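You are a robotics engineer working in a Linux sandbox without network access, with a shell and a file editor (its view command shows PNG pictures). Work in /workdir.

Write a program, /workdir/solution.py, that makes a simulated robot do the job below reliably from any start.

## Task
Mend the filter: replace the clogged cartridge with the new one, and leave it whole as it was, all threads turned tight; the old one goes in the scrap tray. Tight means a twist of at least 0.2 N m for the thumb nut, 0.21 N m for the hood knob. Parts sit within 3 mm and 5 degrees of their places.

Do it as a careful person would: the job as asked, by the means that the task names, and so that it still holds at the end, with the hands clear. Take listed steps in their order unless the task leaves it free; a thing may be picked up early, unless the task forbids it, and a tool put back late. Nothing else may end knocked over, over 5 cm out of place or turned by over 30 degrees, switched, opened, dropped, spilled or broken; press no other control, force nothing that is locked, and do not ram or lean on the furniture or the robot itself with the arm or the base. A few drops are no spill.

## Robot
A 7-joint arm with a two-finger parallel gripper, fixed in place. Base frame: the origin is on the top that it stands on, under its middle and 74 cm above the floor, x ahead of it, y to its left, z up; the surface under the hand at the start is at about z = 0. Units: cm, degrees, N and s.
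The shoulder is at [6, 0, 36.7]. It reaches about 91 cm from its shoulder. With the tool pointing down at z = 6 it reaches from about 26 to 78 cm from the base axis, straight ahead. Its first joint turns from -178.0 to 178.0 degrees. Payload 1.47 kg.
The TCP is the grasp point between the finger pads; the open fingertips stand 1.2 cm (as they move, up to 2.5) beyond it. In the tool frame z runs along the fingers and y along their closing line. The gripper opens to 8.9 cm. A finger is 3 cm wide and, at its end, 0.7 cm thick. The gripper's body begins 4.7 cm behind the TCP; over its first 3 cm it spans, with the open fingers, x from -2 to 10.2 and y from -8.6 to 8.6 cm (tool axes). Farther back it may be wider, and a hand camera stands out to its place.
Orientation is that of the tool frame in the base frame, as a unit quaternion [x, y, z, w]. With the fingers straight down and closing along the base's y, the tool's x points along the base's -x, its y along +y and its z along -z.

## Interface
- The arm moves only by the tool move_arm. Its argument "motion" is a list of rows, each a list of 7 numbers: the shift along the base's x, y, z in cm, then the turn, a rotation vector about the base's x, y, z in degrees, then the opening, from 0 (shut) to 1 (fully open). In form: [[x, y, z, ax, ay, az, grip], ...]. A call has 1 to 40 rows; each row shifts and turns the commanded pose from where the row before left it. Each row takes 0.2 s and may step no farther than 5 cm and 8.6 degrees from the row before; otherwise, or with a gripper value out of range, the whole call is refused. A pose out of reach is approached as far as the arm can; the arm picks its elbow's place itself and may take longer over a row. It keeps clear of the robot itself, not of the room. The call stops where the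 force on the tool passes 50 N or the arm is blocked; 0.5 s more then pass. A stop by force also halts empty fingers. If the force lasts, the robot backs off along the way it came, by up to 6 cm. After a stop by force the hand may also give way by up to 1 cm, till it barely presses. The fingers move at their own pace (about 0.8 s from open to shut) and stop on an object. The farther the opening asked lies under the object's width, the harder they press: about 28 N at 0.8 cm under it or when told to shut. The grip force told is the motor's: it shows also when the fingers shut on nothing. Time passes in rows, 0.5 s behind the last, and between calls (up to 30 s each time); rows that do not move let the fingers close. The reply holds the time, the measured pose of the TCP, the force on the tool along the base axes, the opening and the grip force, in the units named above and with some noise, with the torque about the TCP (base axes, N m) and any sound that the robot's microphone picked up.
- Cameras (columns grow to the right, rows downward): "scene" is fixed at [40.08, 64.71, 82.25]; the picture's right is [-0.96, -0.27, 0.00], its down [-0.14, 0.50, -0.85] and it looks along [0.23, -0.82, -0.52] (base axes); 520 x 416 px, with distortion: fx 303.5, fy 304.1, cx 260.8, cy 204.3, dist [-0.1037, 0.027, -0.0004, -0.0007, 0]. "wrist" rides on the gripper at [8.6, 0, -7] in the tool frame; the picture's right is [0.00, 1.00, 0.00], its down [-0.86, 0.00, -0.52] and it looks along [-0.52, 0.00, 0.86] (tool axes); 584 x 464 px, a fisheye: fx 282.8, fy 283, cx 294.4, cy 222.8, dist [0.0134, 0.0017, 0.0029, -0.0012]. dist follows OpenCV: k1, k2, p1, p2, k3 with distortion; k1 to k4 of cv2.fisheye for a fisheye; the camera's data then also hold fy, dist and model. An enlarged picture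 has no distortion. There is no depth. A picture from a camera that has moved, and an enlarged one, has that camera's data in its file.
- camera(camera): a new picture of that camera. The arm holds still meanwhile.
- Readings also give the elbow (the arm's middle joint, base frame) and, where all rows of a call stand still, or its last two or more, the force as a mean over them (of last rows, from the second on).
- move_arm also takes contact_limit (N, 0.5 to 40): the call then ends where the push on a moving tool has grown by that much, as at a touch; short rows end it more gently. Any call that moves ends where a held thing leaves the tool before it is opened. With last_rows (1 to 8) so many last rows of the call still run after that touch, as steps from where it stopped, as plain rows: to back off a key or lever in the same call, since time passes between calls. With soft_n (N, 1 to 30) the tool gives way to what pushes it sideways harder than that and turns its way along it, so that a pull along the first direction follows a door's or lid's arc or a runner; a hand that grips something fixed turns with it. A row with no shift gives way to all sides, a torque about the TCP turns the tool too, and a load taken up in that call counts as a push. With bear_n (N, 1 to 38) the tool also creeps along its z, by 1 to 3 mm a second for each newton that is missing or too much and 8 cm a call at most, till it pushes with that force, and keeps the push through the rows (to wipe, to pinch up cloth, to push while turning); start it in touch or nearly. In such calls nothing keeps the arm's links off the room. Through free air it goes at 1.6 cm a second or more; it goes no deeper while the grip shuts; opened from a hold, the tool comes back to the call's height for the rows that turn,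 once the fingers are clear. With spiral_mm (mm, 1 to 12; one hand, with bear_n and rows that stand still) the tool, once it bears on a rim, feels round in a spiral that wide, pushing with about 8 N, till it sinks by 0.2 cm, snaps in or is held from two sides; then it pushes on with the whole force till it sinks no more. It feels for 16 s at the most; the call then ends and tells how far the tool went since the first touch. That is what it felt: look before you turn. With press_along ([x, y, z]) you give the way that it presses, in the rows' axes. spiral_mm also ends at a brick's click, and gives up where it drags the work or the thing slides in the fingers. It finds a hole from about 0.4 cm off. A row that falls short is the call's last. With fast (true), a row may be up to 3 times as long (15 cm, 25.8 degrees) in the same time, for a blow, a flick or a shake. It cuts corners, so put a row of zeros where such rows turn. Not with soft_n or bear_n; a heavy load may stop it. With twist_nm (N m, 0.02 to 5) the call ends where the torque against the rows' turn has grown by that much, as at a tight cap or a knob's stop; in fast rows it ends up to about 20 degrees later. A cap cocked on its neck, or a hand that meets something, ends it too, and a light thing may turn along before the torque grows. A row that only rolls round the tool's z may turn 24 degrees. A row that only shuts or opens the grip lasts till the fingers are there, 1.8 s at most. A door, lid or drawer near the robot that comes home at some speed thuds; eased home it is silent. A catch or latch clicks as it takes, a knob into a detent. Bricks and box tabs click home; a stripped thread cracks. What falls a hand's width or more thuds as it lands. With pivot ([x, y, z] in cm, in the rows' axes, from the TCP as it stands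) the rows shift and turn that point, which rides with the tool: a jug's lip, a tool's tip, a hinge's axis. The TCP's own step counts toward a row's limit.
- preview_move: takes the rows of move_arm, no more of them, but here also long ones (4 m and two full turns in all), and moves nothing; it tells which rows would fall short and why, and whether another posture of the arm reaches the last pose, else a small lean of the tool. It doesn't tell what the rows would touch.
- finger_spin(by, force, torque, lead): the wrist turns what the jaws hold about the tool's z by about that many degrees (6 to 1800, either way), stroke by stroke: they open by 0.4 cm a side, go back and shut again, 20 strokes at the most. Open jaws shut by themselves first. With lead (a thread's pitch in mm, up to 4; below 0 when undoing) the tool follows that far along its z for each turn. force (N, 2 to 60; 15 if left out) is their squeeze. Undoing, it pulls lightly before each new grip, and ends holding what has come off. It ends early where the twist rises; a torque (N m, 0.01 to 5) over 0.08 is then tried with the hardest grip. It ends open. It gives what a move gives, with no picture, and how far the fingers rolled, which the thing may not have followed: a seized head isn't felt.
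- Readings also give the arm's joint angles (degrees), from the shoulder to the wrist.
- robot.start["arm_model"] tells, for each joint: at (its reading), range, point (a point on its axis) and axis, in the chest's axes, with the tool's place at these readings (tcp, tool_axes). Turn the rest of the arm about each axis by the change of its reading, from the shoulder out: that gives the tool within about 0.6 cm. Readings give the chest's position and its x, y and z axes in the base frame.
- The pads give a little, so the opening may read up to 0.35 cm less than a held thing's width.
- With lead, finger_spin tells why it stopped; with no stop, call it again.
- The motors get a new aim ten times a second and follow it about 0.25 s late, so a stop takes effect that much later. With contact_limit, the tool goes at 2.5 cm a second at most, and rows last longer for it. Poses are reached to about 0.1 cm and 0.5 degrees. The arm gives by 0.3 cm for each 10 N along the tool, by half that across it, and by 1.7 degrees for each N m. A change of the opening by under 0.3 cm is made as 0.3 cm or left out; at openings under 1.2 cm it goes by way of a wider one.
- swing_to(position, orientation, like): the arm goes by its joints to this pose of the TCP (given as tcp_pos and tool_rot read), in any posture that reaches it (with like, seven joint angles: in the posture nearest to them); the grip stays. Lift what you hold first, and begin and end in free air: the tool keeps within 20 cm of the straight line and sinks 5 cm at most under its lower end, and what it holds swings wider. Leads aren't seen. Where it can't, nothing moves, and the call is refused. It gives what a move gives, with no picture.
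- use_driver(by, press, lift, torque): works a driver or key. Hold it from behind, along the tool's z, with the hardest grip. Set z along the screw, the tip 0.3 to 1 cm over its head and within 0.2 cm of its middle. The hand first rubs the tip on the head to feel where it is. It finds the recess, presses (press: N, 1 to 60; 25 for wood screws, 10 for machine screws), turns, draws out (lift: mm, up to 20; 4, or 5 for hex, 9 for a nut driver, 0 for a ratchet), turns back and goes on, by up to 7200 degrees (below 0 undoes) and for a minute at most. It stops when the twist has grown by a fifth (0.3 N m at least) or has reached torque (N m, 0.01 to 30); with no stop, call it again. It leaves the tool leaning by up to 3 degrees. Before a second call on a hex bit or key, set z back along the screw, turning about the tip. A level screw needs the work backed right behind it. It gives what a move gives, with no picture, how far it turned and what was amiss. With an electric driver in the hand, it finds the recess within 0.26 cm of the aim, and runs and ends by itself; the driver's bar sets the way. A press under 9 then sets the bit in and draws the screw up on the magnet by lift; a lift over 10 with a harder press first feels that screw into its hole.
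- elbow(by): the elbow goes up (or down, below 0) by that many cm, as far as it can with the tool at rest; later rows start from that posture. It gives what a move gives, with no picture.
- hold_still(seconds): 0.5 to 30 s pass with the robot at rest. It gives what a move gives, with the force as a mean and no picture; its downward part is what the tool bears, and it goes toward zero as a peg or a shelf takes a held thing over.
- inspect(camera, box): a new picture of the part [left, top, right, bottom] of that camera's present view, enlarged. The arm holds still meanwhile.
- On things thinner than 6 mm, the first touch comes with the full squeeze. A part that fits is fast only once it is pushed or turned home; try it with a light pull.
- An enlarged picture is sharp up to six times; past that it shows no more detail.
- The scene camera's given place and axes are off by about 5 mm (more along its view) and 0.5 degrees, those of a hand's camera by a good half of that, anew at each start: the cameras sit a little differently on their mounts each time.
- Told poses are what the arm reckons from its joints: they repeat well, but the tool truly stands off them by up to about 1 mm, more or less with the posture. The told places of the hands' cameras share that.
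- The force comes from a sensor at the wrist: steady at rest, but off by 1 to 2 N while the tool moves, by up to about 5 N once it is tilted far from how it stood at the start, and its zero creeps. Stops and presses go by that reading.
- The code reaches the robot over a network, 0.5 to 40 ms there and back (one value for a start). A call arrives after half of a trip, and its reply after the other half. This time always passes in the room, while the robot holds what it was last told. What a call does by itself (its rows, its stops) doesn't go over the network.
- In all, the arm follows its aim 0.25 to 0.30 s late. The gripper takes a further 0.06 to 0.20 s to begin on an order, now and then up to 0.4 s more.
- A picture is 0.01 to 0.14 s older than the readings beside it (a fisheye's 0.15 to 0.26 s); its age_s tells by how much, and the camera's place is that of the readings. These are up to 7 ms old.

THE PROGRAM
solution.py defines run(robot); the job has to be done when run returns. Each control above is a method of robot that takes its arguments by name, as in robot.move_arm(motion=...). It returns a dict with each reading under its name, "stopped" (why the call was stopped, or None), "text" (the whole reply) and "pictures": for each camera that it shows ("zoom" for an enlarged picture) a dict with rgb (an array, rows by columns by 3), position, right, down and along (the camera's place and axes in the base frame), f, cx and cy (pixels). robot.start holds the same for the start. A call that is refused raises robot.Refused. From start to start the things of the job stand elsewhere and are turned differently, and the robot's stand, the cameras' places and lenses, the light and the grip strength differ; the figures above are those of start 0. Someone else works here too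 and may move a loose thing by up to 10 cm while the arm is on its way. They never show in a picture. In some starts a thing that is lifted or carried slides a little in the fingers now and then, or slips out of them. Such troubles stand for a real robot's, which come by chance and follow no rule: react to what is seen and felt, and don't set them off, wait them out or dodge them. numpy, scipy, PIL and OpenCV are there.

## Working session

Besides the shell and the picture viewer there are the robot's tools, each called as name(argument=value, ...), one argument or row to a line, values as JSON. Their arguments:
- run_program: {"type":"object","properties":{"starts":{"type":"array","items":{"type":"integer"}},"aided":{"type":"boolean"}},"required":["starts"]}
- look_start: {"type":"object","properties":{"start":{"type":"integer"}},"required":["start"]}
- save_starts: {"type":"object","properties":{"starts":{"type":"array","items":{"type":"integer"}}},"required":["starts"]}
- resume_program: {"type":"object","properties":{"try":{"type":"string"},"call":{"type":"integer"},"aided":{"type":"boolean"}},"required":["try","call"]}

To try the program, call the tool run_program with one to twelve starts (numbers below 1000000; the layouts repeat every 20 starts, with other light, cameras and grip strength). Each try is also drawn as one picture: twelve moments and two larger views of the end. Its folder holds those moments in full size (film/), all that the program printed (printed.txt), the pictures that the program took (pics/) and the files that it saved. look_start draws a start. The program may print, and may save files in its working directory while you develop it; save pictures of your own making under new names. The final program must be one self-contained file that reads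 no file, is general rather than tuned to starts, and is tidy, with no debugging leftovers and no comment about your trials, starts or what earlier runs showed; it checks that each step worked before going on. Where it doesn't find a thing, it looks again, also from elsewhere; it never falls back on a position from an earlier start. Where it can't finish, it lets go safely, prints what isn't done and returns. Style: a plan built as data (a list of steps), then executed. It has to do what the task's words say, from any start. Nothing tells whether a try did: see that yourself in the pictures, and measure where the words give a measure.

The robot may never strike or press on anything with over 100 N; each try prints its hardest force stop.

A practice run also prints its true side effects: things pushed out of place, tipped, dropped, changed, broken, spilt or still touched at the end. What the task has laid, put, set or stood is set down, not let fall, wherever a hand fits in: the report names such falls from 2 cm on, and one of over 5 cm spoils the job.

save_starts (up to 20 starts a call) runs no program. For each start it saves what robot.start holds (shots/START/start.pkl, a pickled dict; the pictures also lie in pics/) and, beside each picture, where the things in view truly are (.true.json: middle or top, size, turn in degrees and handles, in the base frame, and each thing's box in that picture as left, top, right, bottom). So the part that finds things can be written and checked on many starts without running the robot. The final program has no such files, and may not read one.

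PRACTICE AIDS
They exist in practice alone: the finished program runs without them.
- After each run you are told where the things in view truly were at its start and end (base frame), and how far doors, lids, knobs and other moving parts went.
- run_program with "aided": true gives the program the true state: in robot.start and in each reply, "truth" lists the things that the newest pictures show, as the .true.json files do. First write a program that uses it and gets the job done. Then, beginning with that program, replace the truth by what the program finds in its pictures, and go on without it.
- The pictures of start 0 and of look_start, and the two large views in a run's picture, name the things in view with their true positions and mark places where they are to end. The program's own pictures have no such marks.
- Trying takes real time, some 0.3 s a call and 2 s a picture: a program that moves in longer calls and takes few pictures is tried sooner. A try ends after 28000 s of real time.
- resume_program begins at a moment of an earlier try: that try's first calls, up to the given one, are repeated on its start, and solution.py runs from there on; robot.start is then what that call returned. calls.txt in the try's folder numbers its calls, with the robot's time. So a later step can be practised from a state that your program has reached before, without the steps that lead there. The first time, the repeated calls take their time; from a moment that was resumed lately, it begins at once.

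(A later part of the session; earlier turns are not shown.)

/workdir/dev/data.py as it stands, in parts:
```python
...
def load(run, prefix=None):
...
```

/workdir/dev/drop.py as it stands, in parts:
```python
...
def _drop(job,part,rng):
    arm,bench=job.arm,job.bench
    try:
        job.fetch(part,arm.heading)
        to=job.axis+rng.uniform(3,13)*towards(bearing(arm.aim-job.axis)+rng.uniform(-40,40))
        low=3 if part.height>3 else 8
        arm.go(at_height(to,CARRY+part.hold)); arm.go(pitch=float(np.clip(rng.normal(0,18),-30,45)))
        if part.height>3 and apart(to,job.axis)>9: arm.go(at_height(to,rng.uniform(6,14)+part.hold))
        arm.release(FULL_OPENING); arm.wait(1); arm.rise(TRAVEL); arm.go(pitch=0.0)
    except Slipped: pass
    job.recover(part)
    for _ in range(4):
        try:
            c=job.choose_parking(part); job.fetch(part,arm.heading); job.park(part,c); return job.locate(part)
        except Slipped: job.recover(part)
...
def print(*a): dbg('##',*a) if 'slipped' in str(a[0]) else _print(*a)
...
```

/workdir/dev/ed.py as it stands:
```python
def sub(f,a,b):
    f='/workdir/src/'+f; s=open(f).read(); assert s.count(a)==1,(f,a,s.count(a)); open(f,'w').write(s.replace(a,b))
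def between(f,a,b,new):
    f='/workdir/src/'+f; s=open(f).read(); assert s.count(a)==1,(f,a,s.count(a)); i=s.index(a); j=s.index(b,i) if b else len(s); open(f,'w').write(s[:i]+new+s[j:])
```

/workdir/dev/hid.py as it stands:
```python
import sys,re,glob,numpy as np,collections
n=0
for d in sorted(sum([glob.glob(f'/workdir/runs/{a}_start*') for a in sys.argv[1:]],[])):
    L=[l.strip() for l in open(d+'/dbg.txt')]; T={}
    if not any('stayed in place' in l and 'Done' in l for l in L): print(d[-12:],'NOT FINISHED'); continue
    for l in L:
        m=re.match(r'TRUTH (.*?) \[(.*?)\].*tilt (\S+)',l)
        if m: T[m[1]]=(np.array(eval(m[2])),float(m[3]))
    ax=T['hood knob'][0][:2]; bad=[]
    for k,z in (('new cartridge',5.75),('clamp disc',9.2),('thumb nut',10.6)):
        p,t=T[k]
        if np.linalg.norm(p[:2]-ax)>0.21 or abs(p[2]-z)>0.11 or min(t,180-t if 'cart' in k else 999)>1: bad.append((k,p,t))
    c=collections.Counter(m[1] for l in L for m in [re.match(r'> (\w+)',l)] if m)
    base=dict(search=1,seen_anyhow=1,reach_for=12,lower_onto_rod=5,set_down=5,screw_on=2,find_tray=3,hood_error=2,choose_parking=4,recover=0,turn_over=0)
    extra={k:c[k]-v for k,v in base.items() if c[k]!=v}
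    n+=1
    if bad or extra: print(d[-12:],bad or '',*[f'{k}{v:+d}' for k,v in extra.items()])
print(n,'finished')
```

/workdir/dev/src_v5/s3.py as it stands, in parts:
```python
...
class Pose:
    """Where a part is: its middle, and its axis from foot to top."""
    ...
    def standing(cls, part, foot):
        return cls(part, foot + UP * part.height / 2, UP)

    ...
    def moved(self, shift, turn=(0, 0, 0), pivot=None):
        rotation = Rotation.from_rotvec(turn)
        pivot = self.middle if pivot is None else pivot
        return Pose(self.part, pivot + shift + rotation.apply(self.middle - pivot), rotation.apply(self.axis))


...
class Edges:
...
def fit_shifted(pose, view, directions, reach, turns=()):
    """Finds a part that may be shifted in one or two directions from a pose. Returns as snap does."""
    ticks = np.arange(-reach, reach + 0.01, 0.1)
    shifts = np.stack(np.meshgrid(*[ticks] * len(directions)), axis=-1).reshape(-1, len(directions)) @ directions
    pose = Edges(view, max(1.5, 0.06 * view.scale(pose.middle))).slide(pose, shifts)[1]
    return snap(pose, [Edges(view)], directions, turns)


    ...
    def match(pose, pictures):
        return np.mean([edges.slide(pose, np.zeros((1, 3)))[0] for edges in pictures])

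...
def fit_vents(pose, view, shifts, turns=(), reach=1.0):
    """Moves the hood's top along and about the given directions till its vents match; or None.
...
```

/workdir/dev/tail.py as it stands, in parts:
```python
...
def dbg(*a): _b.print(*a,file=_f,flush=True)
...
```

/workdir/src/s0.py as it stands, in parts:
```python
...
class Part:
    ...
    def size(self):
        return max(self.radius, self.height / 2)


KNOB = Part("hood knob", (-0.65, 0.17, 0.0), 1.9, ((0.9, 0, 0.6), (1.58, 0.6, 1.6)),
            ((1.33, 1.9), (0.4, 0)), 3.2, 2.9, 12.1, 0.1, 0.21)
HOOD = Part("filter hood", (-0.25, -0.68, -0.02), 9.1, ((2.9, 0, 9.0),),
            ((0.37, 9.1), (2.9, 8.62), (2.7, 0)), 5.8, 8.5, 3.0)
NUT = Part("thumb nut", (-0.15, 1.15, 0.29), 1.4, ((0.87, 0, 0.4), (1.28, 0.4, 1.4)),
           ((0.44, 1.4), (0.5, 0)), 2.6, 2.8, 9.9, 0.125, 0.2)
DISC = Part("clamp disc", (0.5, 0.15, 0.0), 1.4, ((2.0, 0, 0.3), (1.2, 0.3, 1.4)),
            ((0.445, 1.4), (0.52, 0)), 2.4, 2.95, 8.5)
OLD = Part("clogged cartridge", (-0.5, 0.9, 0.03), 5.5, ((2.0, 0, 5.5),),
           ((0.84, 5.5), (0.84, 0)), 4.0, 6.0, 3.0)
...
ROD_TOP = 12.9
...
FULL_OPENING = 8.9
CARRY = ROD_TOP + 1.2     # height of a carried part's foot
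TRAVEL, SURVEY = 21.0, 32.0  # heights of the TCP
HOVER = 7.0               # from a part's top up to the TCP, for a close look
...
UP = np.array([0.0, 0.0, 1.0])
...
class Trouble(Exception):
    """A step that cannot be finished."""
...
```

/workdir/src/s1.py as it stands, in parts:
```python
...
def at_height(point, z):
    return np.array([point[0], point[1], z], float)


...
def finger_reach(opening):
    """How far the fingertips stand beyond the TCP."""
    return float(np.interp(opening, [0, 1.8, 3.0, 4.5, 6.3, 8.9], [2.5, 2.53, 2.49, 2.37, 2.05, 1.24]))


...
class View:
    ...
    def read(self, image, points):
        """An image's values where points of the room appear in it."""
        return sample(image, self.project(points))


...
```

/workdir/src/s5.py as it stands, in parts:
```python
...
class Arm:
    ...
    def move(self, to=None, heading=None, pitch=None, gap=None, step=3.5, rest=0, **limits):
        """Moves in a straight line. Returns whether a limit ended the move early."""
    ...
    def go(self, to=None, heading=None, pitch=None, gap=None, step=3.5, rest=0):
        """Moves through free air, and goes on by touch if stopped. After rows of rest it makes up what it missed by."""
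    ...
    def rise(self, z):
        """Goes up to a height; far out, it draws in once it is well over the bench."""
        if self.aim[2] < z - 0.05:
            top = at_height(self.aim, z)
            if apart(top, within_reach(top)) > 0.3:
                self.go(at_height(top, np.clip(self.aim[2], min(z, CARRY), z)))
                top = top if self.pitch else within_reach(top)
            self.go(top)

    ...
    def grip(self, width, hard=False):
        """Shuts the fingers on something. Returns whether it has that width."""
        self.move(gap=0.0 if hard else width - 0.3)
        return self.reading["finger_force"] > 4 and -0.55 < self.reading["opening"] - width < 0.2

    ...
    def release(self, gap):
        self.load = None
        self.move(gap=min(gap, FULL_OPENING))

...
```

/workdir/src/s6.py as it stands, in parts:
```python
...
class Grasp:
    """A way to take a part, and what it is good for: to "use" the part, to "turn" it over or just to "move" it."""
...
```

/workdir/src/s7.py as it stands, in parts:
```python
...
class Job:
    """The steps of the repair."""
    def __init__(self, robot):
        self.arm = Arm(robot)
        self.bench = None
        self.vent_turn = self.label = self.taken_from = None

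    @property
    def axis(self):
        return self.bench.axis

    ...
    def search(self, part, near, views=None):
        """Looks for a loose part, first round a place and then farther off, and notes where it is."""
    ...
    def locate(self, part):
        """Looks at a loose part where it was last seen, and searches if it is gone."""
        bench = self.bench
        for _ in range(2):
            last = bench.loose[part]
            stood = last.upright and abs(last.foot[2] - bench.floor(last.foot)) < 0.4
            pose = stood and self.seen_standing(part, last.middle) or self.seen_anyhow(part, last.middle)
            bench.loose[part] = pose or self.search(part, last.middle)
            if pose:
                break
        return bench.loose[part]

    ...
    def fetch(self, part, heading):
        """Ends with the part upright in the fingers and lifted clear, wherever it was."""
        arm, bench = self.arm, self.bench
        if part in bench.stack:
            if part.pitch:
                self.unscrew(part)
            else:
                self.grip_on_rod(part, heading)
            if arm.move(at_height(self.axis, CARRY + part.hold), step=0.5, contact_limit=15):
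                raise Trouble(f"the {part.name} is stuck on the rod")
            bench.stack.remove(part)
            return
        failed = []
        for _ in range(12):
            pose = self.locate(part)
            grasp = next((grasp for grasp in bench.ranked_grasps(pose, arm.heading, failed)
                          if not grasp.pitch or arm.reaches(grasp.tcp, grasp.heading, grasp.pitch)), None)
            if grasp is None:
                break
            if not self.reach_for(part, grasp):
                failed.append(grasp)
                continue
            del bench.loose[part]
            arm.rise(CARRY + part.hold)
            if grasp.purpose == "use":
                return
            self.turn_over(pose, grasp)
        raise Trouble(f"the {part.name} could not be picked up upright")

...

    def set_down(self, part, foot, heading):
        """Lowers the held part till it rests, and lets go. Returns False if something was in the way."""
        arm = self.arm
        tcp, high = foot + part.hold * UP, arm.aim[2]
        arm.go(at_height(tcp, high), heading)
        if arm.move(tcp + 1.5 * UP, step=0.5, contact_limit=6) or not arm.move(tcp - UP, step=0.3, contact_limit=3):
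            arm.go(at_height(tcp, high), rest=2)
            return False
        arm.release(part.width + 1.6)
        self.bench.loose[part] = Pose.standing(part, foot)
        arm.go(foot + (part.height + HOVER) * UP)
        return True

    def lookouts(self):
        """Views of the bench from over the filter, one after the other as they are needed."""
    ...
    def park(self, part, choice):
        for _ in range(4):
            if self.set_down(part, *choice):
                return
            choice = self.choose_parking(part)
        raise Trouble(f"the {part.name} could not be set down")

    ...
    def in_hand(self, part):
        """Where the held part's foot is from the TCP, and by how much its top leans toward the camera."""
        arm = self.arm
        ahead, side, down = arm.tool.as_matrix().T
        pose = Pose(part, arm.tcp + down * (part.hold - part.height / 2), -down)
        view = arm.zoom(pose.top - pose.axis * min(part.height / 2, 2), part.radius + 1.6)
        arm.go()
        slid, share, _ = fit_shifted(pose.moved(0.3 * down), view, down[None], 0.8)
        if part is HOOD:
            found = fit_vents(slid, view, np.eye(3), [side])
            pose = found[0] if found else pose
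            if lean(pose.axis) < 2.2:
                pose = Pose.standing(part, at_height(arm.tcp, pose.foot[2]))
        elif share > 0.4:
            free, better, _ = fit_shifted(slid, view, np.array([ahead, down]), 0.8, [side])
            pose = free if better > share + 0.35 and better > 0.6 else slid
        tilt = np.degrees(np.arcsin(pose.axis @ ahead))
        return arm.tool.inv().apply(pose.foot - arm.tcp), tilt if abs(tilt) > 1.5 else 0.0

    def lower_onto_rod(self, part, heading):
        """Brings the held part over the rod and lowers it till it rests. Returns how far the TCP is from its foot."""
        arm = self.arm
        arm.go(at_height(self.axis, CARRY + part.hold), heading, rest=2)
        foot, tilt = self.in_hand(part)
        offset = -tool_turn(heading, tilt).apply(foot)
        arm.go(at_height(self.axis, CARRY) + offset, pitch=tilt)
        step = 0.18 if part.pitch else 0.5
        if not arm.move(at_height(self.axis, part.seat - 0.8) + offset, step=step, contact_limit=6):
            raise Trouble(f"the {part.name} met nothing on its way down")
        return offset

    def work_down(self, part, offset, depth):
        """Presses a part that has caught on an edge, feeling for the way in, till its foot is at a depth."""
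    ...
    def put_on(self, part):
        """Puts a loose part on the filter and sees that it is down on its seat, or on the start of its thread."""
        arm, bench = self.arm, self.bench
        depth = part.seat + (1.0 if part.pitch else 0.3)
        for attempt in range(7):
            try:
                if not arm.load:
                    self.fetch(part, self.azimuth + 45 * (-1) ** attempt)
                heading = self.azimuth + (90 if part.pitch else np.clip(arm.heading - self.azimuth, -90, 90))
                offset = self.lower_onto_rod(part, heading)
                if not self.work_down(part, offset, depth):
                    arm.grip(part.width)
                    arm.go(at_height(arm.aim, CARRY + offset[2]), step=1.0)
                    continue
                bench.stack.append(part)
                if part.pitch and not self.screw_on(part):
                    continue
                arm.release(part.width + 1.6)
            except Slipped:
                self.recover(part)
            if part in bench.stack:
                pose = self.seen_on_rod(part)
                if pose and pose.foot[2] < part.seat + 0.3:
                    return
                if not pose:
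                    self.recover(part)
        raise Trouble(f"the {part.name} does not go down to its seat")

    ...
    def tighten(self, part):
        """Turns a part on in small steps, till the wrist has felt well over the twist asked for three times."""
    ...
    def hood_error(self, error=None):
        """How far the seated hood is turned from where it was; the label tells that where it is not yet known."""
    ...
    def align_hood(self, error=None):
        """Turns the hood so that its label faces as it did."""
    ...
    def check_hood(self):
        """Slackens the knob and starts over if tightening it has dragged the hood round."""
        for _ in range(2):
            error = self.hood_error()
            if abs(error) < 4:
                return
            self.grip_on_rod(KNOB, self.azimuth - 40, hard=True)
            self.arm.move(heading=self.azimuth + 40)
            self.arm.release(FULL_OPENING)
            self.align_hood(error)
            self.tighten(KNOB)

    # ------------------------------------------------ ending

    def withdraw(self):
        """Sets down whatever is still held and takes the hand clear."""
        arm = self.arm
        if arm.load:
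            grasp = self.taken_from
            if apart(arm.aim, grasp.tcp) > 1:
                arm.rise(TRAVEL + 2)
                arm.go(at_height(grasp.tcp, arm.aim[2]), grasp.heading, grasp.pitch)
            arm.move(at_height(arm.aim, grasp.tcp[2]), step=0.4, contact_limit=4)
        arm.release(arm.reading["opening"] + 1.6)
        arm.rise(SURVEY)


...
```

```bash
cd /workdir; python3 - <<'E'
import re,numpy as np
for d in '041_start100 041_start105 041_start107 041_start111 042_start117 042_start119 042_start121 042_start124 042_start125 042_start126'.split():
    L=[l.strip() for l in open(f'runs/{d}/dbg.txt')]; T={}; out=[]; first=True
    for i,l in enumerate(L):
        m=re.match(r'TRUTH (.*?) \[(.*?)\]',l)
        if m:
            p=np.array(eval(m[2]))
            if m[1] in T and p[2]<5 and abs(T[m[1]][2]-p[2])<0.3 and np.linalg.norm(p-T[m[1]])>0.8: out.append('MOVED %s %.1f'%(m[1][-6:],np.linalg.norm(p-T[m[1]])))
            T[m[1]]=p
        if l.startswith('> search'):
            if not first: out.append(l[2:22])
            first=False
        if l.startswith('< reach_for False'):
            mv=[x for x in L[i-5:i] if ' F ' in x]; out.append('missed: '+' | '.join(re.sub(r' F .*? o ',' o',x)[6:75] for x in mv[-4:-2]))
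        if l.startswith('< set_down False'): out.append('set_down False '+' | '.join(x[6:70] for x in L[i-4:i-1]))
    print(d[-3:],*out,sep='; ')
E
```

```text
100; MOVED d knob 5.6; MOVED d knob 2.5; search hood knob [44
105; missed: t499 [60.28, -17.01, 6.04] h-6 p0.0 o5.19 0.2 contact_limit=5 | t500 [60.27, -17.0, 6.02] h-6 p0.0 o3.71 0.0; MOVED tridge 10.0; search new cartridge
107; missed: t395 [50.95, -12.11, 11.49] h-18 p-0.2 o3.61 0.1 contact_limit=5 | t397 [50.96, -12.11, 11.49] h-18 p-0.1 o2.24 3.2 stopped in row 1: th
111; missed: t503 [63.75, -20.91, 6.03] h-78 p-0.3 o5.16 0.2 contact_limit=5 | t504 [63.75, -20.91, 6.03] h-78 p-0.3 o3.68 0.0; MOVED tridge 8.8; search new cartridge
117; MOVED p disc 9.2; search clamp disc [4
119; MOVED r hood 7.9; search filter hood [
121; missed: t522 [50.84, 2.21, 2.85] h13 p0.2 o3.61 0.0 contact_limit=5 | t523 [50.84, 2.22, 2.84] h13 p0.2 o2.13 0.0; MOVED p disc 7.6; search clamp disc [5
124; missed: t731 [42.93, -21.42, 2.91] h-47 p0.1 o4.39 0.0 contact_limit=5 | t732 [42.93, -21.42, 2.9] h-47 p0.1 o2.89 0.1; MOVED d knob 8.7; search hood knob [ 4
125
126; set_down False down filter hood [ 55.14 -24.78   0.  ] -24.20 | t226 [55.15, -24.85, 22.48] h-24 p0.0 F [-0.4, 0.5, -1.3] Tz 0.0 | t232 [55.21, -24.76, 10.27] h-24 p0.2 F [-0.5, 0.1, 0.3] Tz 0.0 
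```

```bash
cd /workdir; grep -n -B14 -A22 "set_down False" runs/042_start126/dbg.txt | grep -v "choose_parking\|camera" | cut -c1-165
```

```text
209-      = fit_vents (r hood@[ 45.94 -17.06   2.99] lean 0/0, -0.06)
210-    < seen_on_rod r hood@[ 45.94 -17.06   2.99] lean 0/0
211-    > reach_for filter hood grasp [ 45.9 -17.1  11.5] h-24 w5.8 p0 turn0 False
212-      . 144 t214 [45.96, -17.01, 19.09] h-24 p0.0 F [-0.4, 0.5, 0.4] Tz 0.0 o 6.99 0.0 
213-      . 145 t217 [45.95, -17.03, 11.45] h-24 p0.0 F [-0.2, 0.1, 0.7] Tz 0.0 o 6.99 0.0 contact_limit=5 
214-      . 146 t219 [45.95, -17.05, 11.45] h-24 p0.0 F [-0.2, 0.0, 0.9] Tz 0.01 o 5.81 17.2 
215-    < reach_for True
216-  < grip_on_rod 3.00
217-  . 147 t225 [45.95, -17.03, 22.48] h-24 p0.0 F [-0.4, 0.6, -1.2] Tz 0.0 o 5.81 16.1 contact_limit=15 
218-> park filter hood ([ 55.14 -24.78   0.  ], -24.20)
219-  > set_down filter hood [ 55.14 -24.78   0.  ] -24.20
220-    . 148 t226 [55.15, -24.85, 22.48] h-24 p0.0 F [-0.4, 0.5, -1.3] Tz 0.0 o 5.81 15.9 
221-    . 149 t232 [55.21, -24.76, 10.27] h-24 p0.2 F [-0.5, 0.1, 0.3] Tz 0.0 o 5.81 16.5 contact_limit=6 stopped in row 26: the force on the tool changed b
222-    . 150 t234 [55.12, -24.76, 22.58] h-24 p0.0 F [-0.2, 0.1, -1.4] Tz 0.0 o 5.81 16.9 
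223:  < set_down False
225-    . 151 t235 [55.12, -24.74, 29.95] h-24 p0.0 F [-0.2, 0.7, -1.4] Tz 0.0 o 5.81 16.3 
226-    . 152 t237 [45.92, -17.03, 30.03] h-24 p0.0 F [-0.2, 0.1, -0.9] Tz 0.0 o 5.81 16.6 
227-    . 153 t238 [45.96, -17.06, 29.95] h-24 p0.0 F [-0.3, 0.0, -1.2] Tz 0.0 o 5.81 16.2 
229-       TRUTH clamp disc [46.0, -17.0, 9.2] yaw 180.0 tilt 0
230-       TRUTH filter hood [45.5, -16.8, 24.6] yaw -179.0 tilt 7
231-       TRUTH clogged cartridge [46.0, -17.0, 5.8] yaw 180.0 tilt 0
232-    = parking ([ 55.14 -24.78   0.  ], -24.20)
234-  > set_down filter hood [ 55.14 -24.78   0.  ] -24.20
235-    . 155 t240 [55.21, -24.8, 29.99] h-24 p0.0 F [-0.9, 0.6, -1.3] Tz 0.01 o 5.81 16.1 
236-    . 156 t249 [55.18, -24.85, 10.25] h-24 p0.1 F [-1.5, 1.4, 4.1] Tz 0.01 o 5.81 16.3 contact_limit=6 
237-    . 157 t250 [55.19, -24.84, 10.26] h-24 p0.1 F [-0.2, 0.5, 0.1] Tz 0.0 o 5.81 16.4 contact_limit=3 stopped in row 2: the force on the tool changed by
238-    . 158 t251 [55.11, -24.77, 10.27] h-24 p0.1 F [-0.3, 0.7, 0.3] Tz 0.01 o 7.37 0.1 
239-    . 159 t252 [55.11, -24.74, 16.12] h-24 p0.0 F [-0.2, 0.7, 0.4] Tz 0.0 o 7.37 0.1 
240-  < set_down True
241-> locate filter hood
242-  > seen_standing filter hood [ 55.14 -24.78   4.55]
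243-    > close_view filter hood [ 55.14 -24.78   4.55] -24.20
244-      > hover [ 55.14 -24.78  16.1 ] -24.20 7.80
245-        . 160 t253 [55.15, -24.78, 16.09] h-24 p0.0 F [-0.2, 0.5, 0.3] Tz 0.01 o 7.75 0.1 
```

```bash
cd /workdir; python3 - <<'E'
import glob,re,numpy as np
H={'filter hood':8.5,'new cartridge':6,'clogged cartridge':6.4,'hood knob':2.9,'thumb nut':2.8,'clamp disc':2.95}
n=0
for f in sorted(glob.glob('runs/02[4-9]_*/dbg.txt')+glob.glob('runs/0[34]*/dbg.txt')):
    L=[l.strip() for l in open(f)]; name=None
    for i,l in enumerate(L):
        m=re.match(r'> (in_hand|set_down) (\w+ \w+)',l)
        if m: name=m[2]; i0=i
        m=re.match(r'< in_hand \(\[(.*?)\], (\S+)\)',l)
        if m and name in H:
            v=np.array(m[1].split(),float); n+=1
            T=[x[6+len(name):] for x in L[i0:i] if x.startswith('TRUTH '+name)]
            tz=float(re.search(r', ([\d.]+)\] h',[x for x in L[:i] if ' F ' in x][-1])[1])
            hh={'filter hood':4.55,'new cartridge':2.75,'hood knob':.95}.get(name,.7)
            true=tz-(eval(T[0].split(' yaw')[0])[2]-hh)-H[name] if T else np.nan
            if abs(v[2]-H[name])>0.5 or float(m[2]) or true>0.45: print(f[5:17],'in_hand',name,'slid %.2f true %.2f'%(v[2]-H[name],true),'tilt',m[2],T[0].split('tilt')[1] if T else '')
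        if l.startswith('< set_down') and name in H:
            z=[float(re.search(r', ([\d.]+)\] h',x)[1]) for x in L[i0:i] if 'contact_limit' in x and 'stopped' in x]
            if z and z[0]-H[name]>0.45: print(f[5:17],'set_down',name,'%.2f'%(z[0]-H[name]),l[11:])
print(n)
E
```

```text
024_start16/ in_hand filter hood slid 0.29 true 0.19 tilt -3.40  4
024_start16/ in_hand filter hood slid 0.14 true 0.16 tilt -2.60  3
024_start18/ set_down clamp disc 0.68 True
024_start6/d in_hand filter hood slid -0.01 true 0.17 tilt -3.80  3
029_start25/ in_hand filter hood slid 0.58 true 0.54 tilt 0.00  0
029_start31/ in_hand hood knob slid 0.57 true 0.43 tilt 0.00  0
032_start43/ set_down clamp disc 0.61 True
032_start49/ in_hand new cartridge slid 0.51 true 0.59 tilt 0.00  0
035_start61/ set_down filter hood 0.47 True
036_start45/ set_down clogged cartridge 0.54 True
040_start104 set_down filter hood 0.60 True
040_start104 set_down clogged cartridge 0.93 True
040_start118 set_down clogged cartridge 0.64 True
040_start135 in_hand clamp disc slid 0.37 true 0.46 tilt 0.00  1
041_start109 in_hand new cartridge slid 0.43 true 0.50 tilt 0.00  1
042_start126 set_down filter hood 1.77 False
042_start126 set_down filter hood 1.76 True
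463
```

```bash
cd /workdir; python3 - <<'E'
exec(open('dev/ed.py').read())
sub('s0.py','''        return max(self.radius, self.height / 2)
''','''        return max(self.radius, self.height / 2)

    @property
    def overlap(self):
        """How far it can slide down before it leaves the fingers."""
        return self.drums[-1][2] + finger_reach(self.width) - self.hold

    @property
    def carry(self):
        """The height of the TCP at which it clears the rod, even if it has slid."""
        return ROD_TOP + 0.3 + self.hold + self.overlap
''')
sub('s0.py','''CARRY = ROD_TOP + 1.2     # height of a carried part's foot
''','''OVER_ROD = ROD_TOP + 1.2
''')
sub('s5.py','min(z, CARRY)','min(z, OVER_ROD)')
sub('s7.py','''arm.move(at_height(self.axis, CARRY + part.hold), step=0.5, contact_limit=15)''','''arm.move(at_height(self.axis, part.carry), step=0.5, contact_limit=15)''')
sub('s7.py','''            arm.rise(CARRY + part.hold)
''','''            arm.rise(part.carry)
''')
sub('s7.py','''        arm.go(at_height(self.axis, CARRY + part.hold), heading, rest=2)''','''        arm.go(at_height(self.axis, part.carry), heading, rest=2)''')
sub('s7.py','''arm.go(at_height(self.axis, CARRY) + offset, pitch=tilt)''','''arm.go(at_height(self.axis, OVER_ROD) + offset, pitch=tilt)''')
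sub('s7.py','''                if not self.work_down(part, offset, depth):
                    arm.grip(part.width)
                    arm.go(at_height(arm.aim, CARRY + offset[2]), step=1.0)
                    continue
''','''                down = self.work_down(part, offset, depth)
                if not down and (part.pitch or arm.tcp[2] - offset[2] > ROD_TOP - 1.5):
                    arm.grip(part.width)
                    arm.go(at_height(arm.aim, part.carry), step=1.0)
                    continue
''')
sub('s7.py','''                arm.rise(TRAVEL + 2)
''','''                arm.rise(max(TRAVEL, arm.load.carry))
''')
sub('s7.py','''        self.vent_turn = self.label = self.taken_from = None
''','''        self.vent_turn = self.label = self.taken_from = None
        self.early = 0.0
''')
between('s7.py','''    def set_down(self''','''        arm.release(part.width + 1.6)
        self.bench.loose[part] = Pose.standing(part, foot)''','''    def set_down(self, part, foot, heading):
        """Lowers the held part till it rests, and lets go. Returns False if something was in the way.

        A touch that twice comes early by the same amount shows that the part has slid down in the fingers."""
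        arm = self.arm
        tcp, high = foot + part.hold * UP, arm.aim[2]
        arm.go(at_height(tcp, high), heading)
        rests = arm.move(tcp + 1.5 * UP, step=0.5, contact_limit=6) or arm.move(tcp - UP, step=0.3, contact_limit=3)
        before, self.early = self.early, arm.tcp[2] - tcp[2]
        slid = self.early < part.overlap + 0.2 and abs(self.early - before) < 0.5
        if not rests or self.early > 1.15 and not slid:
            arm.go(at_height(tcp, high), rest=2)
            return False
''')
sub('s7.py','''        slid, share, _ = fit_shifted(pose.moved(0.3 * down), view, down[None], 0.8)
        if part is HOOD:
            found = fit_vents(slid, view, np.eye(3), [side])
            pose = found[0] if found else pose
''','''        slid, share, _ = fit_shifted(pose.moved((part.overlap / 2 - 0.2) * down), view, down[None],
                                     part.overlap / 2 + 0.3)
        if part is HOOD:
            guesses = [slid] + [pose.moved(drop * down) for drop in np.arange(0, part.overlap, 0.7)]
            fits = (fit_vents(guess, view, np.eye(3), [side]) for guess in guesses)
            pose = next((found[0] for found in fits if found), pose)
''')
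E
sed -i 's/CARRY+part.hold/part.carry/g' dev/drop.py
cat > dev/slide.py <<'E'

# ======== dev: grip high, as if the part had slid down
_rf=Job.reach_for; _seen=set()
def _rf2(self,part,grasp,hard=False):
    key=(part.name,part in self.bench.stack)
    if grasp.purpose=='use' and not hard and key not in _seen:
        _seen.add(key); f=0.55+0.2*((self.axis[0]*1e3+len(_seen)*0.37)%1)
        dbg('@@ high by',round(f*part.overlap,2))
        grasp=Grasp(grasp.tcp+f*part.overlap*UP,grasp.heading,grasp.width)
    return _rf(self,part,grasp,hard)
Job.reach_for=_rf2
E
grep -n "CARRY" src/*.py; dev/mk.sh dev/tail.py dev/slide.py
```

```text
(no output)
```

run_program(
  starts=[129,130,131,133],
  aided=true,
)

```text
start 129: the program ran to its end; ended at 898 s after 580 calls; force stops 0; side effects: none; picture: runs/043_start129/film.png
truly, at the start (base frame, cm): new cartridge middle [55.8, -9.0, 2.8], turned 162.0 degrees; filter hood middle [46.0, -12.0, 7.6], turned 180.0 degrees; hood knob middle [46.0, -12.0, 13.1], turned 180.0 degrees; scrap top [29.5, -10.5, 0.4], turned 180.0 degrees
truly, at the end (base frame, cm): filter hood middle [46.0, -12.0, 7.6], turned 180.0 degrees; hood knob middle [46.0, -12.0, 13.1], turned 53.0 degrees; clogged cartridge middle [29.1, -10.3, 3.2], turned 177.0 degrees; scrap top [29.5, -10.5, 0.4], turned 180.0 degrees; scrap tray middle [29.5, -10.5, 1.5], turned 180.0 degrees

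start 130: the program ran to its end; ended at 906 s after 590 calls; force stops 0; side effects: none; picture: runs/043_start130/film.png
truly, at the start (base frame, cm): new cartridge middle [59.3, -21.5, 2.8], turned 29.0 degrees; filter hood middle [46.0, -17.0, 7.6], turned 180.0 degrees; hood knob middle [46.0, -17.0, 13.1], turned 180.0 degrees; scrap top [29.5, -15.5, 0.4], turned 180.0 degrees; scrap tray middle [29.5, -15.5, 1.5], turned 180.0 degrees; leaflet middle [22.2, -46.0, 13.3], turned -165.0 degrees
truly, at the end (base frame, cm): filter hood middle [46.0, -17.1, 7.6], turned 179.0 degrees; hood knob middle [46.0, -17.0, 13.1], turned 62.0 degrees; clogged cartridge middle [29.3, -15.4, 3.2], turned -179.0 degrees; scrap top [29.5, -15.5, 0.4], turned 180.0 degrees; scrap tray middle [29.5, -15.5, 1.5], turned 180.0 degrees; leaflet middle [22.2, -46.0, 13.3], turned -165.0 degrees
The filter hood slipped out of the fingers; looking for it.

start 131: the program ran to its end; ended at 1105 s after 752 calls; force stops 0; side effects: none; picture: runs/043_start131/film.png
truly, at the start (base frame, cm): new cartridge middle [63.8, -21.0, 2.8], turned -167.0 degrees; filter hood middle [46.0, -17.0, 7.6], turned 180.0 degrees; hood knob middle [46.0, -17.0, 13.1], turned 180.0 degrees; scrap top [29.5, -15.5, 0.4], turned 180.0 degrees; scrap tray middle [29.5, -15.5, 1.5], turned 180.0 degrees
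truly, at the end (base frame, cm): filter hood middle [46.0, -17.0, 7.6], turned -180.0 degrees; hood knob middle [46.0, -17.0, 13.1], turned 33.0 degrees; clogged cartridge middle [29.3, -15.5, 3.2], turned 177.0 degrees; scrap top [29.5, -15.5, 0.4], turned 180.0 degrees; scrap tray middle [29.5, -15.5, 1.5], turned 180.0 degrees; leaflet middle [14.8, -39.4, 13.3], turned 168.0 degrees
The thumb nut slipped out of the fingers; looking for it.
The hood knob slipped out of the fingers; looking for it.

start 133: the program ran to its end; ended at 998 s after 649 calls; force stops 0; side effects: none; picture: runs/043_start133/film.png
truly, at the start (base frame, cm): new cartridge middle [62.4, -5.4, 2.8], turned 96.0 degrees; filter hood middle [51.0, 3.0, 7.6], turned 180.0 degrees; hood knob middle [51.0, 3.0, 13.1], turned 180.0 degrees; scrap top [34.5, 4.5, 0.4], turned 180.0 degrees
truly, at the end (base frame, cm): filter hood middle [51.0, 3.0, 7.6], turned -180.0 degrees; hood knob middle [51.0, 3.0, 13.1], turned 68.0 degrees; clogged cartridge middle [34.1, 4.7, 3.2], turned -179.0 degrees; scrap top [34.5, 4.5, 0.4], turned 180.0 degrees; scrap tray middle [34.5, 4.5, 1.5], turned 180.0 degrees; leaflet middle [25.2, -23.7, 13.3], turned -177.0 degrees
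The clogged cartridge slipped out of the fingers; looking for it.
```

```bash
cd /workdir; python3 dev/hid.py 043; for s in 129 130 131 133; do echo "== $s"; grep -h "@@ high\|< in_hand\|< set_down\|< work_down\|slipped\|< screw_on" runs/043_start$s/dbg.txt | sed -E 's/^ *//; s/@@ high by/H/; s/< in_hand \(\[.* ([0-9.]+) *\], /in \1 /; s/< set_down/sd/; s/< work_down/wd/; s/< screw_on/so/; s/ out of.*//; s/True/+/; s/False/-/' | tr '\n' ';'; echo; done
```

```text
043_start129  set_down+2 choose_parking+1
043_start130  search+1 seen_anyhow+1 recover+1
043_start131  reach_for+6 lower_onto_rod+1 set_down+2 screw_on+1 hood_error+4 choose_parking+2 recover+2
043_start133  search+1 seen_anyhow+2 reach_for+2 set_down+1 find_tray+1 choose_parking+1 recover+1
4 finished
== 129
sd +;H 1.59;sd -;sd +;sd +;H 0.65;sd +;H 1.43;sd -;sd +;H 1.19;in 7.19 0.00);wd +;H 0.67;in 3.59 0.00);wd +;H 0.63;in 3.55 0.00);wd +;so +;H 1.7;in 10.17 0.00);wd +;H 0.84;in 3.74 0.00);wd +;so +;
== 130
sd +;H 1.85;## The filter hood slipped;sd +;H 0.55;sd +;H 1.24;sd +;H 1.38;in 7.37 0.00);wd +;H 0.57;in 3.4 0.00);wd +;H 0.74;in 3.46 0.00);wd +;so +;H 1.96;in 10.44 0.00);wd +;H 0.73;in 3.41 0.00);wd +;so +;
== 131
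sd +;H 1.48;sd -;sd +;## The thumb nut slipped;sd +;H 0.61;sd +;H 1.35;sd -;sd +;H 1.11;in 7.15 0.00);wd +;H 0.63;in 3.5 0.00);wd +;H 0.81;in 3.48 0.00);wd +;so +;H 1.6;in 10.07 0.00);wd +;H 0.8;in 3.77 0.00);wd +;## The hood knob slipped;in 2.76 0.00);wd +;so +;
== 133
sd +;H 1.57;sd -;sd +;sd +;H 0.64;sd +;H 1.42;## The clogged cartridge slipped;sd +;H 1.18;in 7.25 0.00);wd +;H 0.66;in 3.6 0.00);wd +;H 0.62;in 2.68 0.00);wd +;so +;H 1.69;in 10.67 0.00);wd +;H 0.84;in 3.7 0.00);wd +;so +;
```

```bash
cd /workdir; for d in runs/03[679]_* runs/04*; do n=$(grep -c "< hood_error" $d/dbg.txt); [ $n -gt 3 ] && echo "${d#runs/} $(grep "< hood_error\|Done: tighten the hood\|^> tighten" $d/dbg.txt | awk '{printf "%s ", ($1=="<")?$3:"T"}')"; done; awk '/Done: screw on the hood knob/{f=1} f' runs/043_start131/dbg.txt | grep " F " | sed -E 's/.* h(-?[0-9]+) .*F (\[.*\]) Tz (\S+) o (\S+).*/\1:\3/' | tr '\n' ' ' | cut -c1-1500
```

```text
036_start45 6.70 -0.18 T -13.66 -13.45 -0.40 T -0.13 
036_start46 0.39 T -7.26 -7.36 -0.40 T -0.30 
037_start65 -0.36 T -12.02 -12.08 0.28 T 0.46 
040_start104 -3.03 0.07 T -4.78 -4.92 0.49 T 0.40 
040_start135 -0.68 T -5.32 -5.42 -0.01 T -0.06 
042_start124 -0.46 T -4.90 -5.06 -0.15 T -0.08 
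043_start131 -3.82 -0.01 T -4.73 -4.76 0.16 T 0.07 
61:0.02 60:0.02 60:0.03 60:0.02 60:0.03 60:0.03 60:0.03 60:0.03 60:0.02 57:0.13 55:0.18 52:0.25 49:0.24 46:0.26 43:0.23 40:0.31 37:0.3 34:0.26 31:0.23 28:0.3 25:0.26 22:0.43 19:0.43 16:0.48 15:0.04 15:0.03 15:0.03 90:0.03 -20:0.03 -20:0.03 -130:0.03 -130:0.04 -110:0.04 -110:0.03 -110:0.04 -60:0.03 -60:0.03 -60:0.03 -60:0.03 -60:0.03 -60:0.03 -60:0.03 -60:0.08 20:0.0 21:0.03 20:0.04 20:0.04 20:0.04 -22:0.03 -22:0.03 -22:0.04 -22:0.03 -22:0.03 -22:0.03 -22:0.03 -22:0.03 -22:0.05 -17:0.03 -17:0.03 -17:0.03 -17:0.03 -18:0.03 61:0.04 60:0.03 60:0.04 60:0.03 60:0.04 60:0.05 60:0.05 57:0.07 54:0.05 51:0.04 48:0.05 45:0.06 42:0.04 40:0.05 36:0.08 33:0.05 30:0.1 27:0.13 24:0.13 21:0.15 19:0.22 16:0.23 13:0.23 10:0.27 7:0.22 3:0.2 1:0.33 -2:0.23 -5:0.31 -8:0.33 -11:0.45 -12:0.03 -12:0.04 -12:0.04 90:0.04 -20:0.04 -20:0.04 -130:0.04 -130:0.03 -110:0.04 -110:0.04 -110:0.04 -110:0.04 -110:0.05 
```

```bash
cd /workdir; python3 - <<'E'
exec(open('dev/ed.py').read())
sub('s7.py','''        for _ in range(2):
            error = self.hood_error()
''','''        for _ in range(4):
            error = self.hood_error()
''')
sub('s7.py','''            self.align_hood(error)
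            self.tighten(KNOB)
''','''            self.align_hood(error)
            self.tighten(KNOB)
        raise Trouble("the knob keeps dragging the hood round")
''')
E
dev/mk.sh dev/tail.py; rm -rf dev/src_v6; cp -r src dev/src_v6
```

```text
(no output)
```

run_program(
  starts=[134,136,137,139,140,141,142,143,144,145,146,147],
  aided=true,
)

```text
start 134: the program ran to its end; ended at 1004 s after 650 calls; force stops 0; side effects: none; picture: runs/044_start134/film.png
truly, at the start (base frame, cm): new cartridge middle [56.1, -15.2, 2.8], turned -157.0 degrees; filter hood middle [46.0, -7.0, 7.6], turned 180.0 degrees; hood knob middle [46.0, -7.0, 13.1], turned 180.0 degrees; scrap top [29.5, -5.5, 0.4], turned 180.0 degrees; leaflet middle [24.4, -41.8, 13.3], turned -172.0 degrees; scrap tray middle [29.5, -5.5, 1.5], turned 180.0 degrees
truly, at the end (base frame, cm): filter hood middle [46.0, -7.1, 7.6], turned -178.0 degrees; hood knob middle [46.0, -7.0, 13.1], turned -117.0 degrees; clogged cartridge middle [29.1, -5.5, 3.2], turned -167.0 degrees; scrap top [29.5, -5.5, 0.4], turned 180.0 degrees; scrap tray middle [29.5, -5.5, 1.5], turned 180.0 degrees
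The filter hood slipped out of the fingers; looking for it.

start 136: the program ran to its end; ended at 847 s after 567 calls; force stops 0; side effects: none; picture: runs/044_start136/film.png
truly, at the start (base frame, cm): new cartridge middle [49.2, -17.9, 2.8], turned 161.0 degrees; filter hood middle [46.0, -7.0, 7.6], turned 180.0 degrees; hood knob middle [46.0, -7.0, 13.1], turned 180.0 degrees; scrap top [29.5, -5.5, 0.4], turned 180.0 degrees; leaflet middle [18.7, -36.3, 13.3], turned 164.0 degrees; scrap tray middle [29.5, -5.5, 1.5], turned 180.0 degrees
truly, at the end (base frame, cm): filter hood middle [46.0, -7.0, 7.6], turned 180.0 degrees; hood knob middle [46.0, -7.0, 13.1], turned 66.0 degrees; clogged cartridge middle [29.3, -5.4, 3.2], turned -176.0 degrees; scrap top [29.5, -5.5, 0.4], turned 180.0 degrees; scrap tray middle [29.5, -5.5, 1.5], turned 180.0 degrees

start 137: the program ran to its end; ended at 995 s after 675 calls; force stops 0; side effects: none; picture: runs/044_start137/film.png
truly, at the start (base frame, cm): new cartridge middle [41.9, -16.3, 2.8], turned 125.0 degrees; filter hood middle [51.0, -7.0, 7.6], turned -180.0 degrees; hood knob middle [51.0, -7.0, 13.1], turned -180.0 degrees; scrap top [34.5, -5.5, 0.4], turned -180.0 degrees; scrap tray middle [34.5, -5.5, 1.5], turned -180.0 degrees
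truly, at the end (base frame, cm): filter hood middle [51.0, -7.0, 7.6], turned -180.0 degrees; hood knob middle [51.0, -7.0, 13.1], turned -158.0 degrees; clogged cartridge middle [34.1, -5.4, 3.2], turned -177.0 degrees; scrap top [34.5, -5.5, 0.4], turned 180.0 degrees; scrap tray middle [34.5, -5.5, 1.5], turned 180.0 degrees

start 139: the program ran to its end; ended at 927 s after 615 calls; force stops 0; side effects: none; picture: runs/044_start139/film.png
truly, at the start (base frame, cm): new cartridge middle [65.1, -0.1, 2.8], turned 126.0 degrees; filter hood middle [46.0, -17.0, 7.6], turned 180.0 degrees; hood knob middle [46.0, -17.0, 13.1], turned 180.0 degrees; scrap top [29.5, -15.5, 0.4], turned 180.0 degrees; leaflet middle [29.0, -43.9, 13.3], turned 162.0 degrees; scrap tray middle [29.5, -15.5, 1.5], turned 180.0 degrees
truly, at the end (base frame, cm): filter hood middle [46.0, -17.0, 7.6], turned -179.0 degrees; hood knob middle [46.0, -17.0, 13.1], turned 52.0 degrees; clogged cartridge middle [29.2, -15.2, 3.2], turned 178.0 degrees; scrap top [29.5, -15.5, 0.4], turned 180.0 degrees; scrap tray middle [29.5, -15.5, 1.5], turned 180.0 degrees; leaflet middle [29.0, -43.9, 13.3], turned 162.0 degrees
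The filter hood slipped out of the fingers; looking for it.

start 140: the program ran to its end; ended at 918 s after 593 calls; force stops 1, the hardest at 50 N; side effects: none; picture: runs/044_start140/film.png
truly, at the start (base frame, cm): new cartridge middle [56.0, -16.3, 2.8], turned 97.0 degrees; filter hood middle [46.0, -12.0, 7.6], turned 180.0 degrees; hood knob middle [46.0, -12.0, 13.1], turned 180.0 degrees; scrap top [29.5, -10.5, 0.4], turned 180.0 degrees
truly, at the end (base frame, cm): filter hood middle [46.0, -12.0, 7.6], turned 179.0 degrees; hood knob middle [46.0, -12.0, 13.1], turned -118.0 degrees; clogged cartridge middle [29.0, -10.3, 3.2], turned -158.0 degrees; scrap top [29.5, -10.5, 0.4], turned 180.0 degrees; scrap tray middle [29.5, -10.5, 1.5], turned 180.0 degrees; leaflet middle [20.7, -29.2, 13.3], turned -177.0 degrees

start 141: the program ran to its end; ended at 927 s after 608 calls; force stops 0; side effects: none; picture: runs/044_start141/film.png
truly, at the start (base frame, cm): new cartridge middle [54.3, 10.8, 2.8], turned 86.0 degrees; filter hood middle [56.0, -7.0, 7.6], turned 180.0 degrees; hood knob middle [56.0, -7.0, 13.1], turned 180.0 degrees; scrap top [39.5, -5.5, 0.4], turned 180.0 degrees; leaflet middle [19.8, -25.3, 13.3], turned 171.0 degrees
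truly, at the end (base frame, cm): filter hood middle [56.0, -7.0, 7.6], turned -179.0 degrees; hood knob middle [56.0, -7.0, 13.1], turned -110.0 degrees; clogged cartridge middle [39.2, -5.4, 3.2], turned -177.0 degrees; scrap top [39.5, -5.5, 0.4], turned 180.0 degrees; scrap tray middle [39.5, -5.5, 1.5], turned 180.0 degrees

start 142: the program ran to its end; ended at 1015 s after 657 calls; force stops 0; side effects: none; picture: runs/044_start142/film.png
truly, at the start (base frame, cm): new cartridge middle [38.6, 13.4, 2.8], turned 55.0 degrees; filter hood middle [41.0, 3.0, 7.6], turned 180.0 degrees; hood knob middle [41.0, 3.0, 13.1], turned 180.0 degrees; scrap top [24.5, 4.5, 0.4], turned 180.0 degrees
truly, at the end (base frame, cm): filter hood middle [41.0, 3.0, 7.6], turned 179.0 degrees; hood knob middle [41.0, 3.0, 13.1], turned -122.0 degrees; clogged cartridge middle [27.3, 5.5, 3.2], turned -152.0 degrees; scrap top [24.5, 4.5, 0.4], turned 180.0 degrees; scrap tray middle [24.5, 4.5, 1.5], turned 180.0 degrees; leaflet middle [25.1, -27.1, 13.3], turned 163.0 degrees
The thumb nut slipped out of the fingers; looking for it.

start 143: the program ran to its end; ended at 875 s after 588 calls; force stops 0; side effects: none; picture: runs/044_start143/film.png
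truly, at the start (base frame, cm): new cartridge middle [46.7, -7.8, 2.8], turned -89.0 degrees; filter hood middle [41.0, -17.0, 7.6], turned 180.0 degrees; hood knob middle [41.0, -17.0, 13.1], turned 180.0 degrees; scrap top [24.5, -15.5, 0.4], turned 180.0 degrees; leaflet middle [16.2, -34.6, 13.3], turned 179.0 degrees; scrap tray middle [24.5, -15.5, 1.5], turned 180.0 degrees
truly, at the end (base frame, cm): filter hood middle [41.0, -17.0, 7.6], turned 180.0 degrees; hood knob middle [41.0, -17.0, 13.1], turned 66.0 degrees; clogged cartridge middle [24.1, -15.7, 3.2], turned 177.0 degrees; scrap top [24.5, -15.5, 0.4], turned 180.0 degrees; scrap tray middle [24.5, -15.5, 1.5], turned 180.0 degrees; leaflet middle [16.2, -34.6, 13.3], turned 179.0 degrees

start 144: the program ran to its end; ended at 1294 s after 913 calls; force stops 0; side effects: none; picture: runs/044_start144/film.png
truly, at the start (base frame, cm): new cartridge middle [37.4, -43.1, 2.8], turned -167.0 degrees; filter hood middle [43.1, -33.2, 7.6], turned -45.0 degrees; hood knob middle [43.1, -33.2, 13.1], turned -45.0 degrees; scrap top [53.7, -46.0, 0.4], turned -45.0 degrees
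truly, at the end (base frame, cm): filter hood middle [43.1, -33.3, 7.6], turned -45.0 degrees; hood knob middle [43.1, -33.2, 13.1], turned 103.0 degrees; clogged cartridge middle [53.7, -46.2, 3.2], turned -116.0 degrees; scrap top [53.7, -46.0, 0.4], turned -45.0 degrees; scrap tray middle [53.7, -46.0, 1.5], turned -45.0 degrees; leaflet middle [78.6, -42.4, 13.3], turned -44.0 degrees
Stopped: the knob keeps dragging the hood round. Not done: see that the hood has stayed in place.

start 145: the program ran to its end; ended at 1155 s after 730 calls; force stops 0; side effects: none; picture: runs/044_start145/film.png
truly, at the start (base frame, cm): new cartridge middle [60.2, -17.0, 2.8], turned 104.0 degrees; filter hood middle [46.0, -12.0, 7.6], turned 180.0 degrees; hood knob middle [46.0, -12.0, 13.1], turned 180.0 degrees; scrap top [29.5, -10.5, 0.4], turned 180.0 degrees
truly, at the end (base frame, cm): filter hood middle [46.0, -12.0, 7.6], turned 177.0 degrees; hood knob middle [46.0, -12.0, 13.1], turned 65.0 degrees; clogged cartridge middle [29.4, -10.3, 3.2], turned -174.0 degrees; scrap top [29.5, -10.5, 0.4], turned 180.0 degrees; scrap tray middle [29.5, -10.5, 1.5], turned 180.0 degrees
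The clogged cartridge slipped out of the fingers; looking for it.
The clamp disc slipped out of the fingers; looking for it.
The filter hood slipped out of the fingers; looking for it.

start 146: the program ran to its end; ended at 886 s after 579 calls; force stops 0; side effects: none; picture: runs/044_start146/film.png
truly, at the start (base frame, cm): new cartridge middle [64.0, -16.3, 2.8], turned -172.0 degrees; filter hood middle [46.0, -17.0, 7.6], turned 180.0 degrees; hood knob middle [46.0, -17.0, 13.1], turned 180.0 degrees; scrap top [29.5, -15.5, 0.4], turned 180.0 degrees
truly, at the end (base frame, cm): filter hood middle [46.0, -17.0, 7.6], turned -180.0 degrees; hood knob middle [46.0, -17.0, 13.1], turned 57.0 degrees; clogged cartridge middle [29.2, -15.4, 3.2], turned 177.0 degrees; scrap top [29.5, -15.5, 0.4], turned 180.0 degrees; scrap tray middle [29.5, -15.5, 1.5], turned 180.0 degrees; leaflet middle [26.7, -48.2, 13.3], turned 169.0 degrees

start 147: the program ran to its end; ended at 1008 s after 638 calls; force stops 0; side effects: none; picture: runs/044_start147/film.png
truly, at the start (base frame, cm): new cartridge middle [52.0, 7.3, 2.8], turned -42.0 degrees; filter hood middle [51.0, -12.0, 7.6], turned 180.0 degrees; hood knob middle [51.0, -12.0, 13.1], turned 180.0 degrees; scrap top [34.5, -10.5, 0.4], turned 180.0 degrees; leaflet middle [21.4, -33.9, 13.3], turned -163.0 degrees; scrap tray middle [34.5, -10.5, 1.5], turned 180.0 degrees
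truly, at the end (base frame, cm): filter hood middle [51.0, -12.0, 7.6], turned -179.0 degrees; hood knob middle [51.0, -12.0, 13.1], turned -24.0 degrees; clogged cartridge middle [34.2, -10.2, 3.2], turned -178.0 degrees; scrap top [34.5, -10.5, 0.4], turned 180.0 degrees; scrap tray middle [34.5, -10.5, 1.5], turned 180.0 degrees; leaflet middle [21.4, -33.9, 13.3], turned -163.0 degrees
```

```bash
cd /workdir; python3 dev/hid.py 044 | cut -c1-150; grep "< hood_error\|^> tighten\|TRUTH filter hood" runs/044_start144/dbg.txt | tail -32 | sed -E 's/^ *//; s/< hood_error //; s/> tighten.*/T/; s/TRUTH filter hood.*yaw (\S+).*/(\1)/' | tr '\n' ' '; echo; grep -B4 -A3 "passed its" runs/044_start140/dbg.txt | cut -c1-150; grep "Done" runs/044_start140/dbg.txt -n | tail -8 | cut -c1-50; grep -n "passed its" runs/044_start140/dbg.txt | cut -c1-10
```

```text
044_start134  search+1 seen_anyhow+2 reach_for+2 choose_parking+1 recover+1
044_start137  reach_for+4 hood_error+4
044_start139  seen_anyhow+1 reach_for+1 choose_parking+1 recover+1
044_start141  search+1 seen_anyhow+2 reach_for+1
044_start142  search+1 seen_anyhow+2 reach_for+2 choose_parking+1 recover+1
044_start144 NOT FINISHED
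044_start145  search+3 seen_anyhow+5 reach_for+4 find_tray+1 hood_error+1 recover+3
044_start147  search+1 seen_anyhow+3 reach_for+1
11 finished
(-45.0) (-45.0) (-45.0) (-45.0) -0.48 -30.43 -30.52 0.21 T 30.27 30.07 (-45.0) -0.12 T -30.07 -30.15 (-15.0) 0.05 T 30.09 30.00 (-45.0) 0.15 T 
    = fit_shifted (d knob@[ 46.09 -12.06  14.45] lean 0/173, 0.51, 120)
    = fit_shifted (d knob@[ 46.03 -12.3   14.27] lean 2/80, 0.53, 120)
  < in_hand ([0.   0.   2.79], 0.00)
  . 499 t770 [46.1, -12.06, 16.82] h75 p0.0 F [0.0, 0.2, -0.2] Tz 0.02 o 3.12 18.1 
  . 500 t772 [46.06, -11.81, 15.68] h76 p0.6 F [0.7, 2.5, -0.2] Tz 0.02 o 3.08 18.0 contact_limit=6 stopped in row 9: the force on the tool passed its
< lower_onto_rod [-0.   -0.    2.79]
> work_down hood knob [-0.   -0.    2.79] 13.10
< work_down True
582:## Done: put on the clamp disc
676:## Done: screw on the thumb nut
712:## Done: tighten the thumb nut
761:## Done: put on the hood
779:## Done: turn the hood as it was
878:## Done: screw on the hood knob
912:## Done: tighten the hood knob
931:## Done: see that the hood has stayed in place
815:  . 50
```

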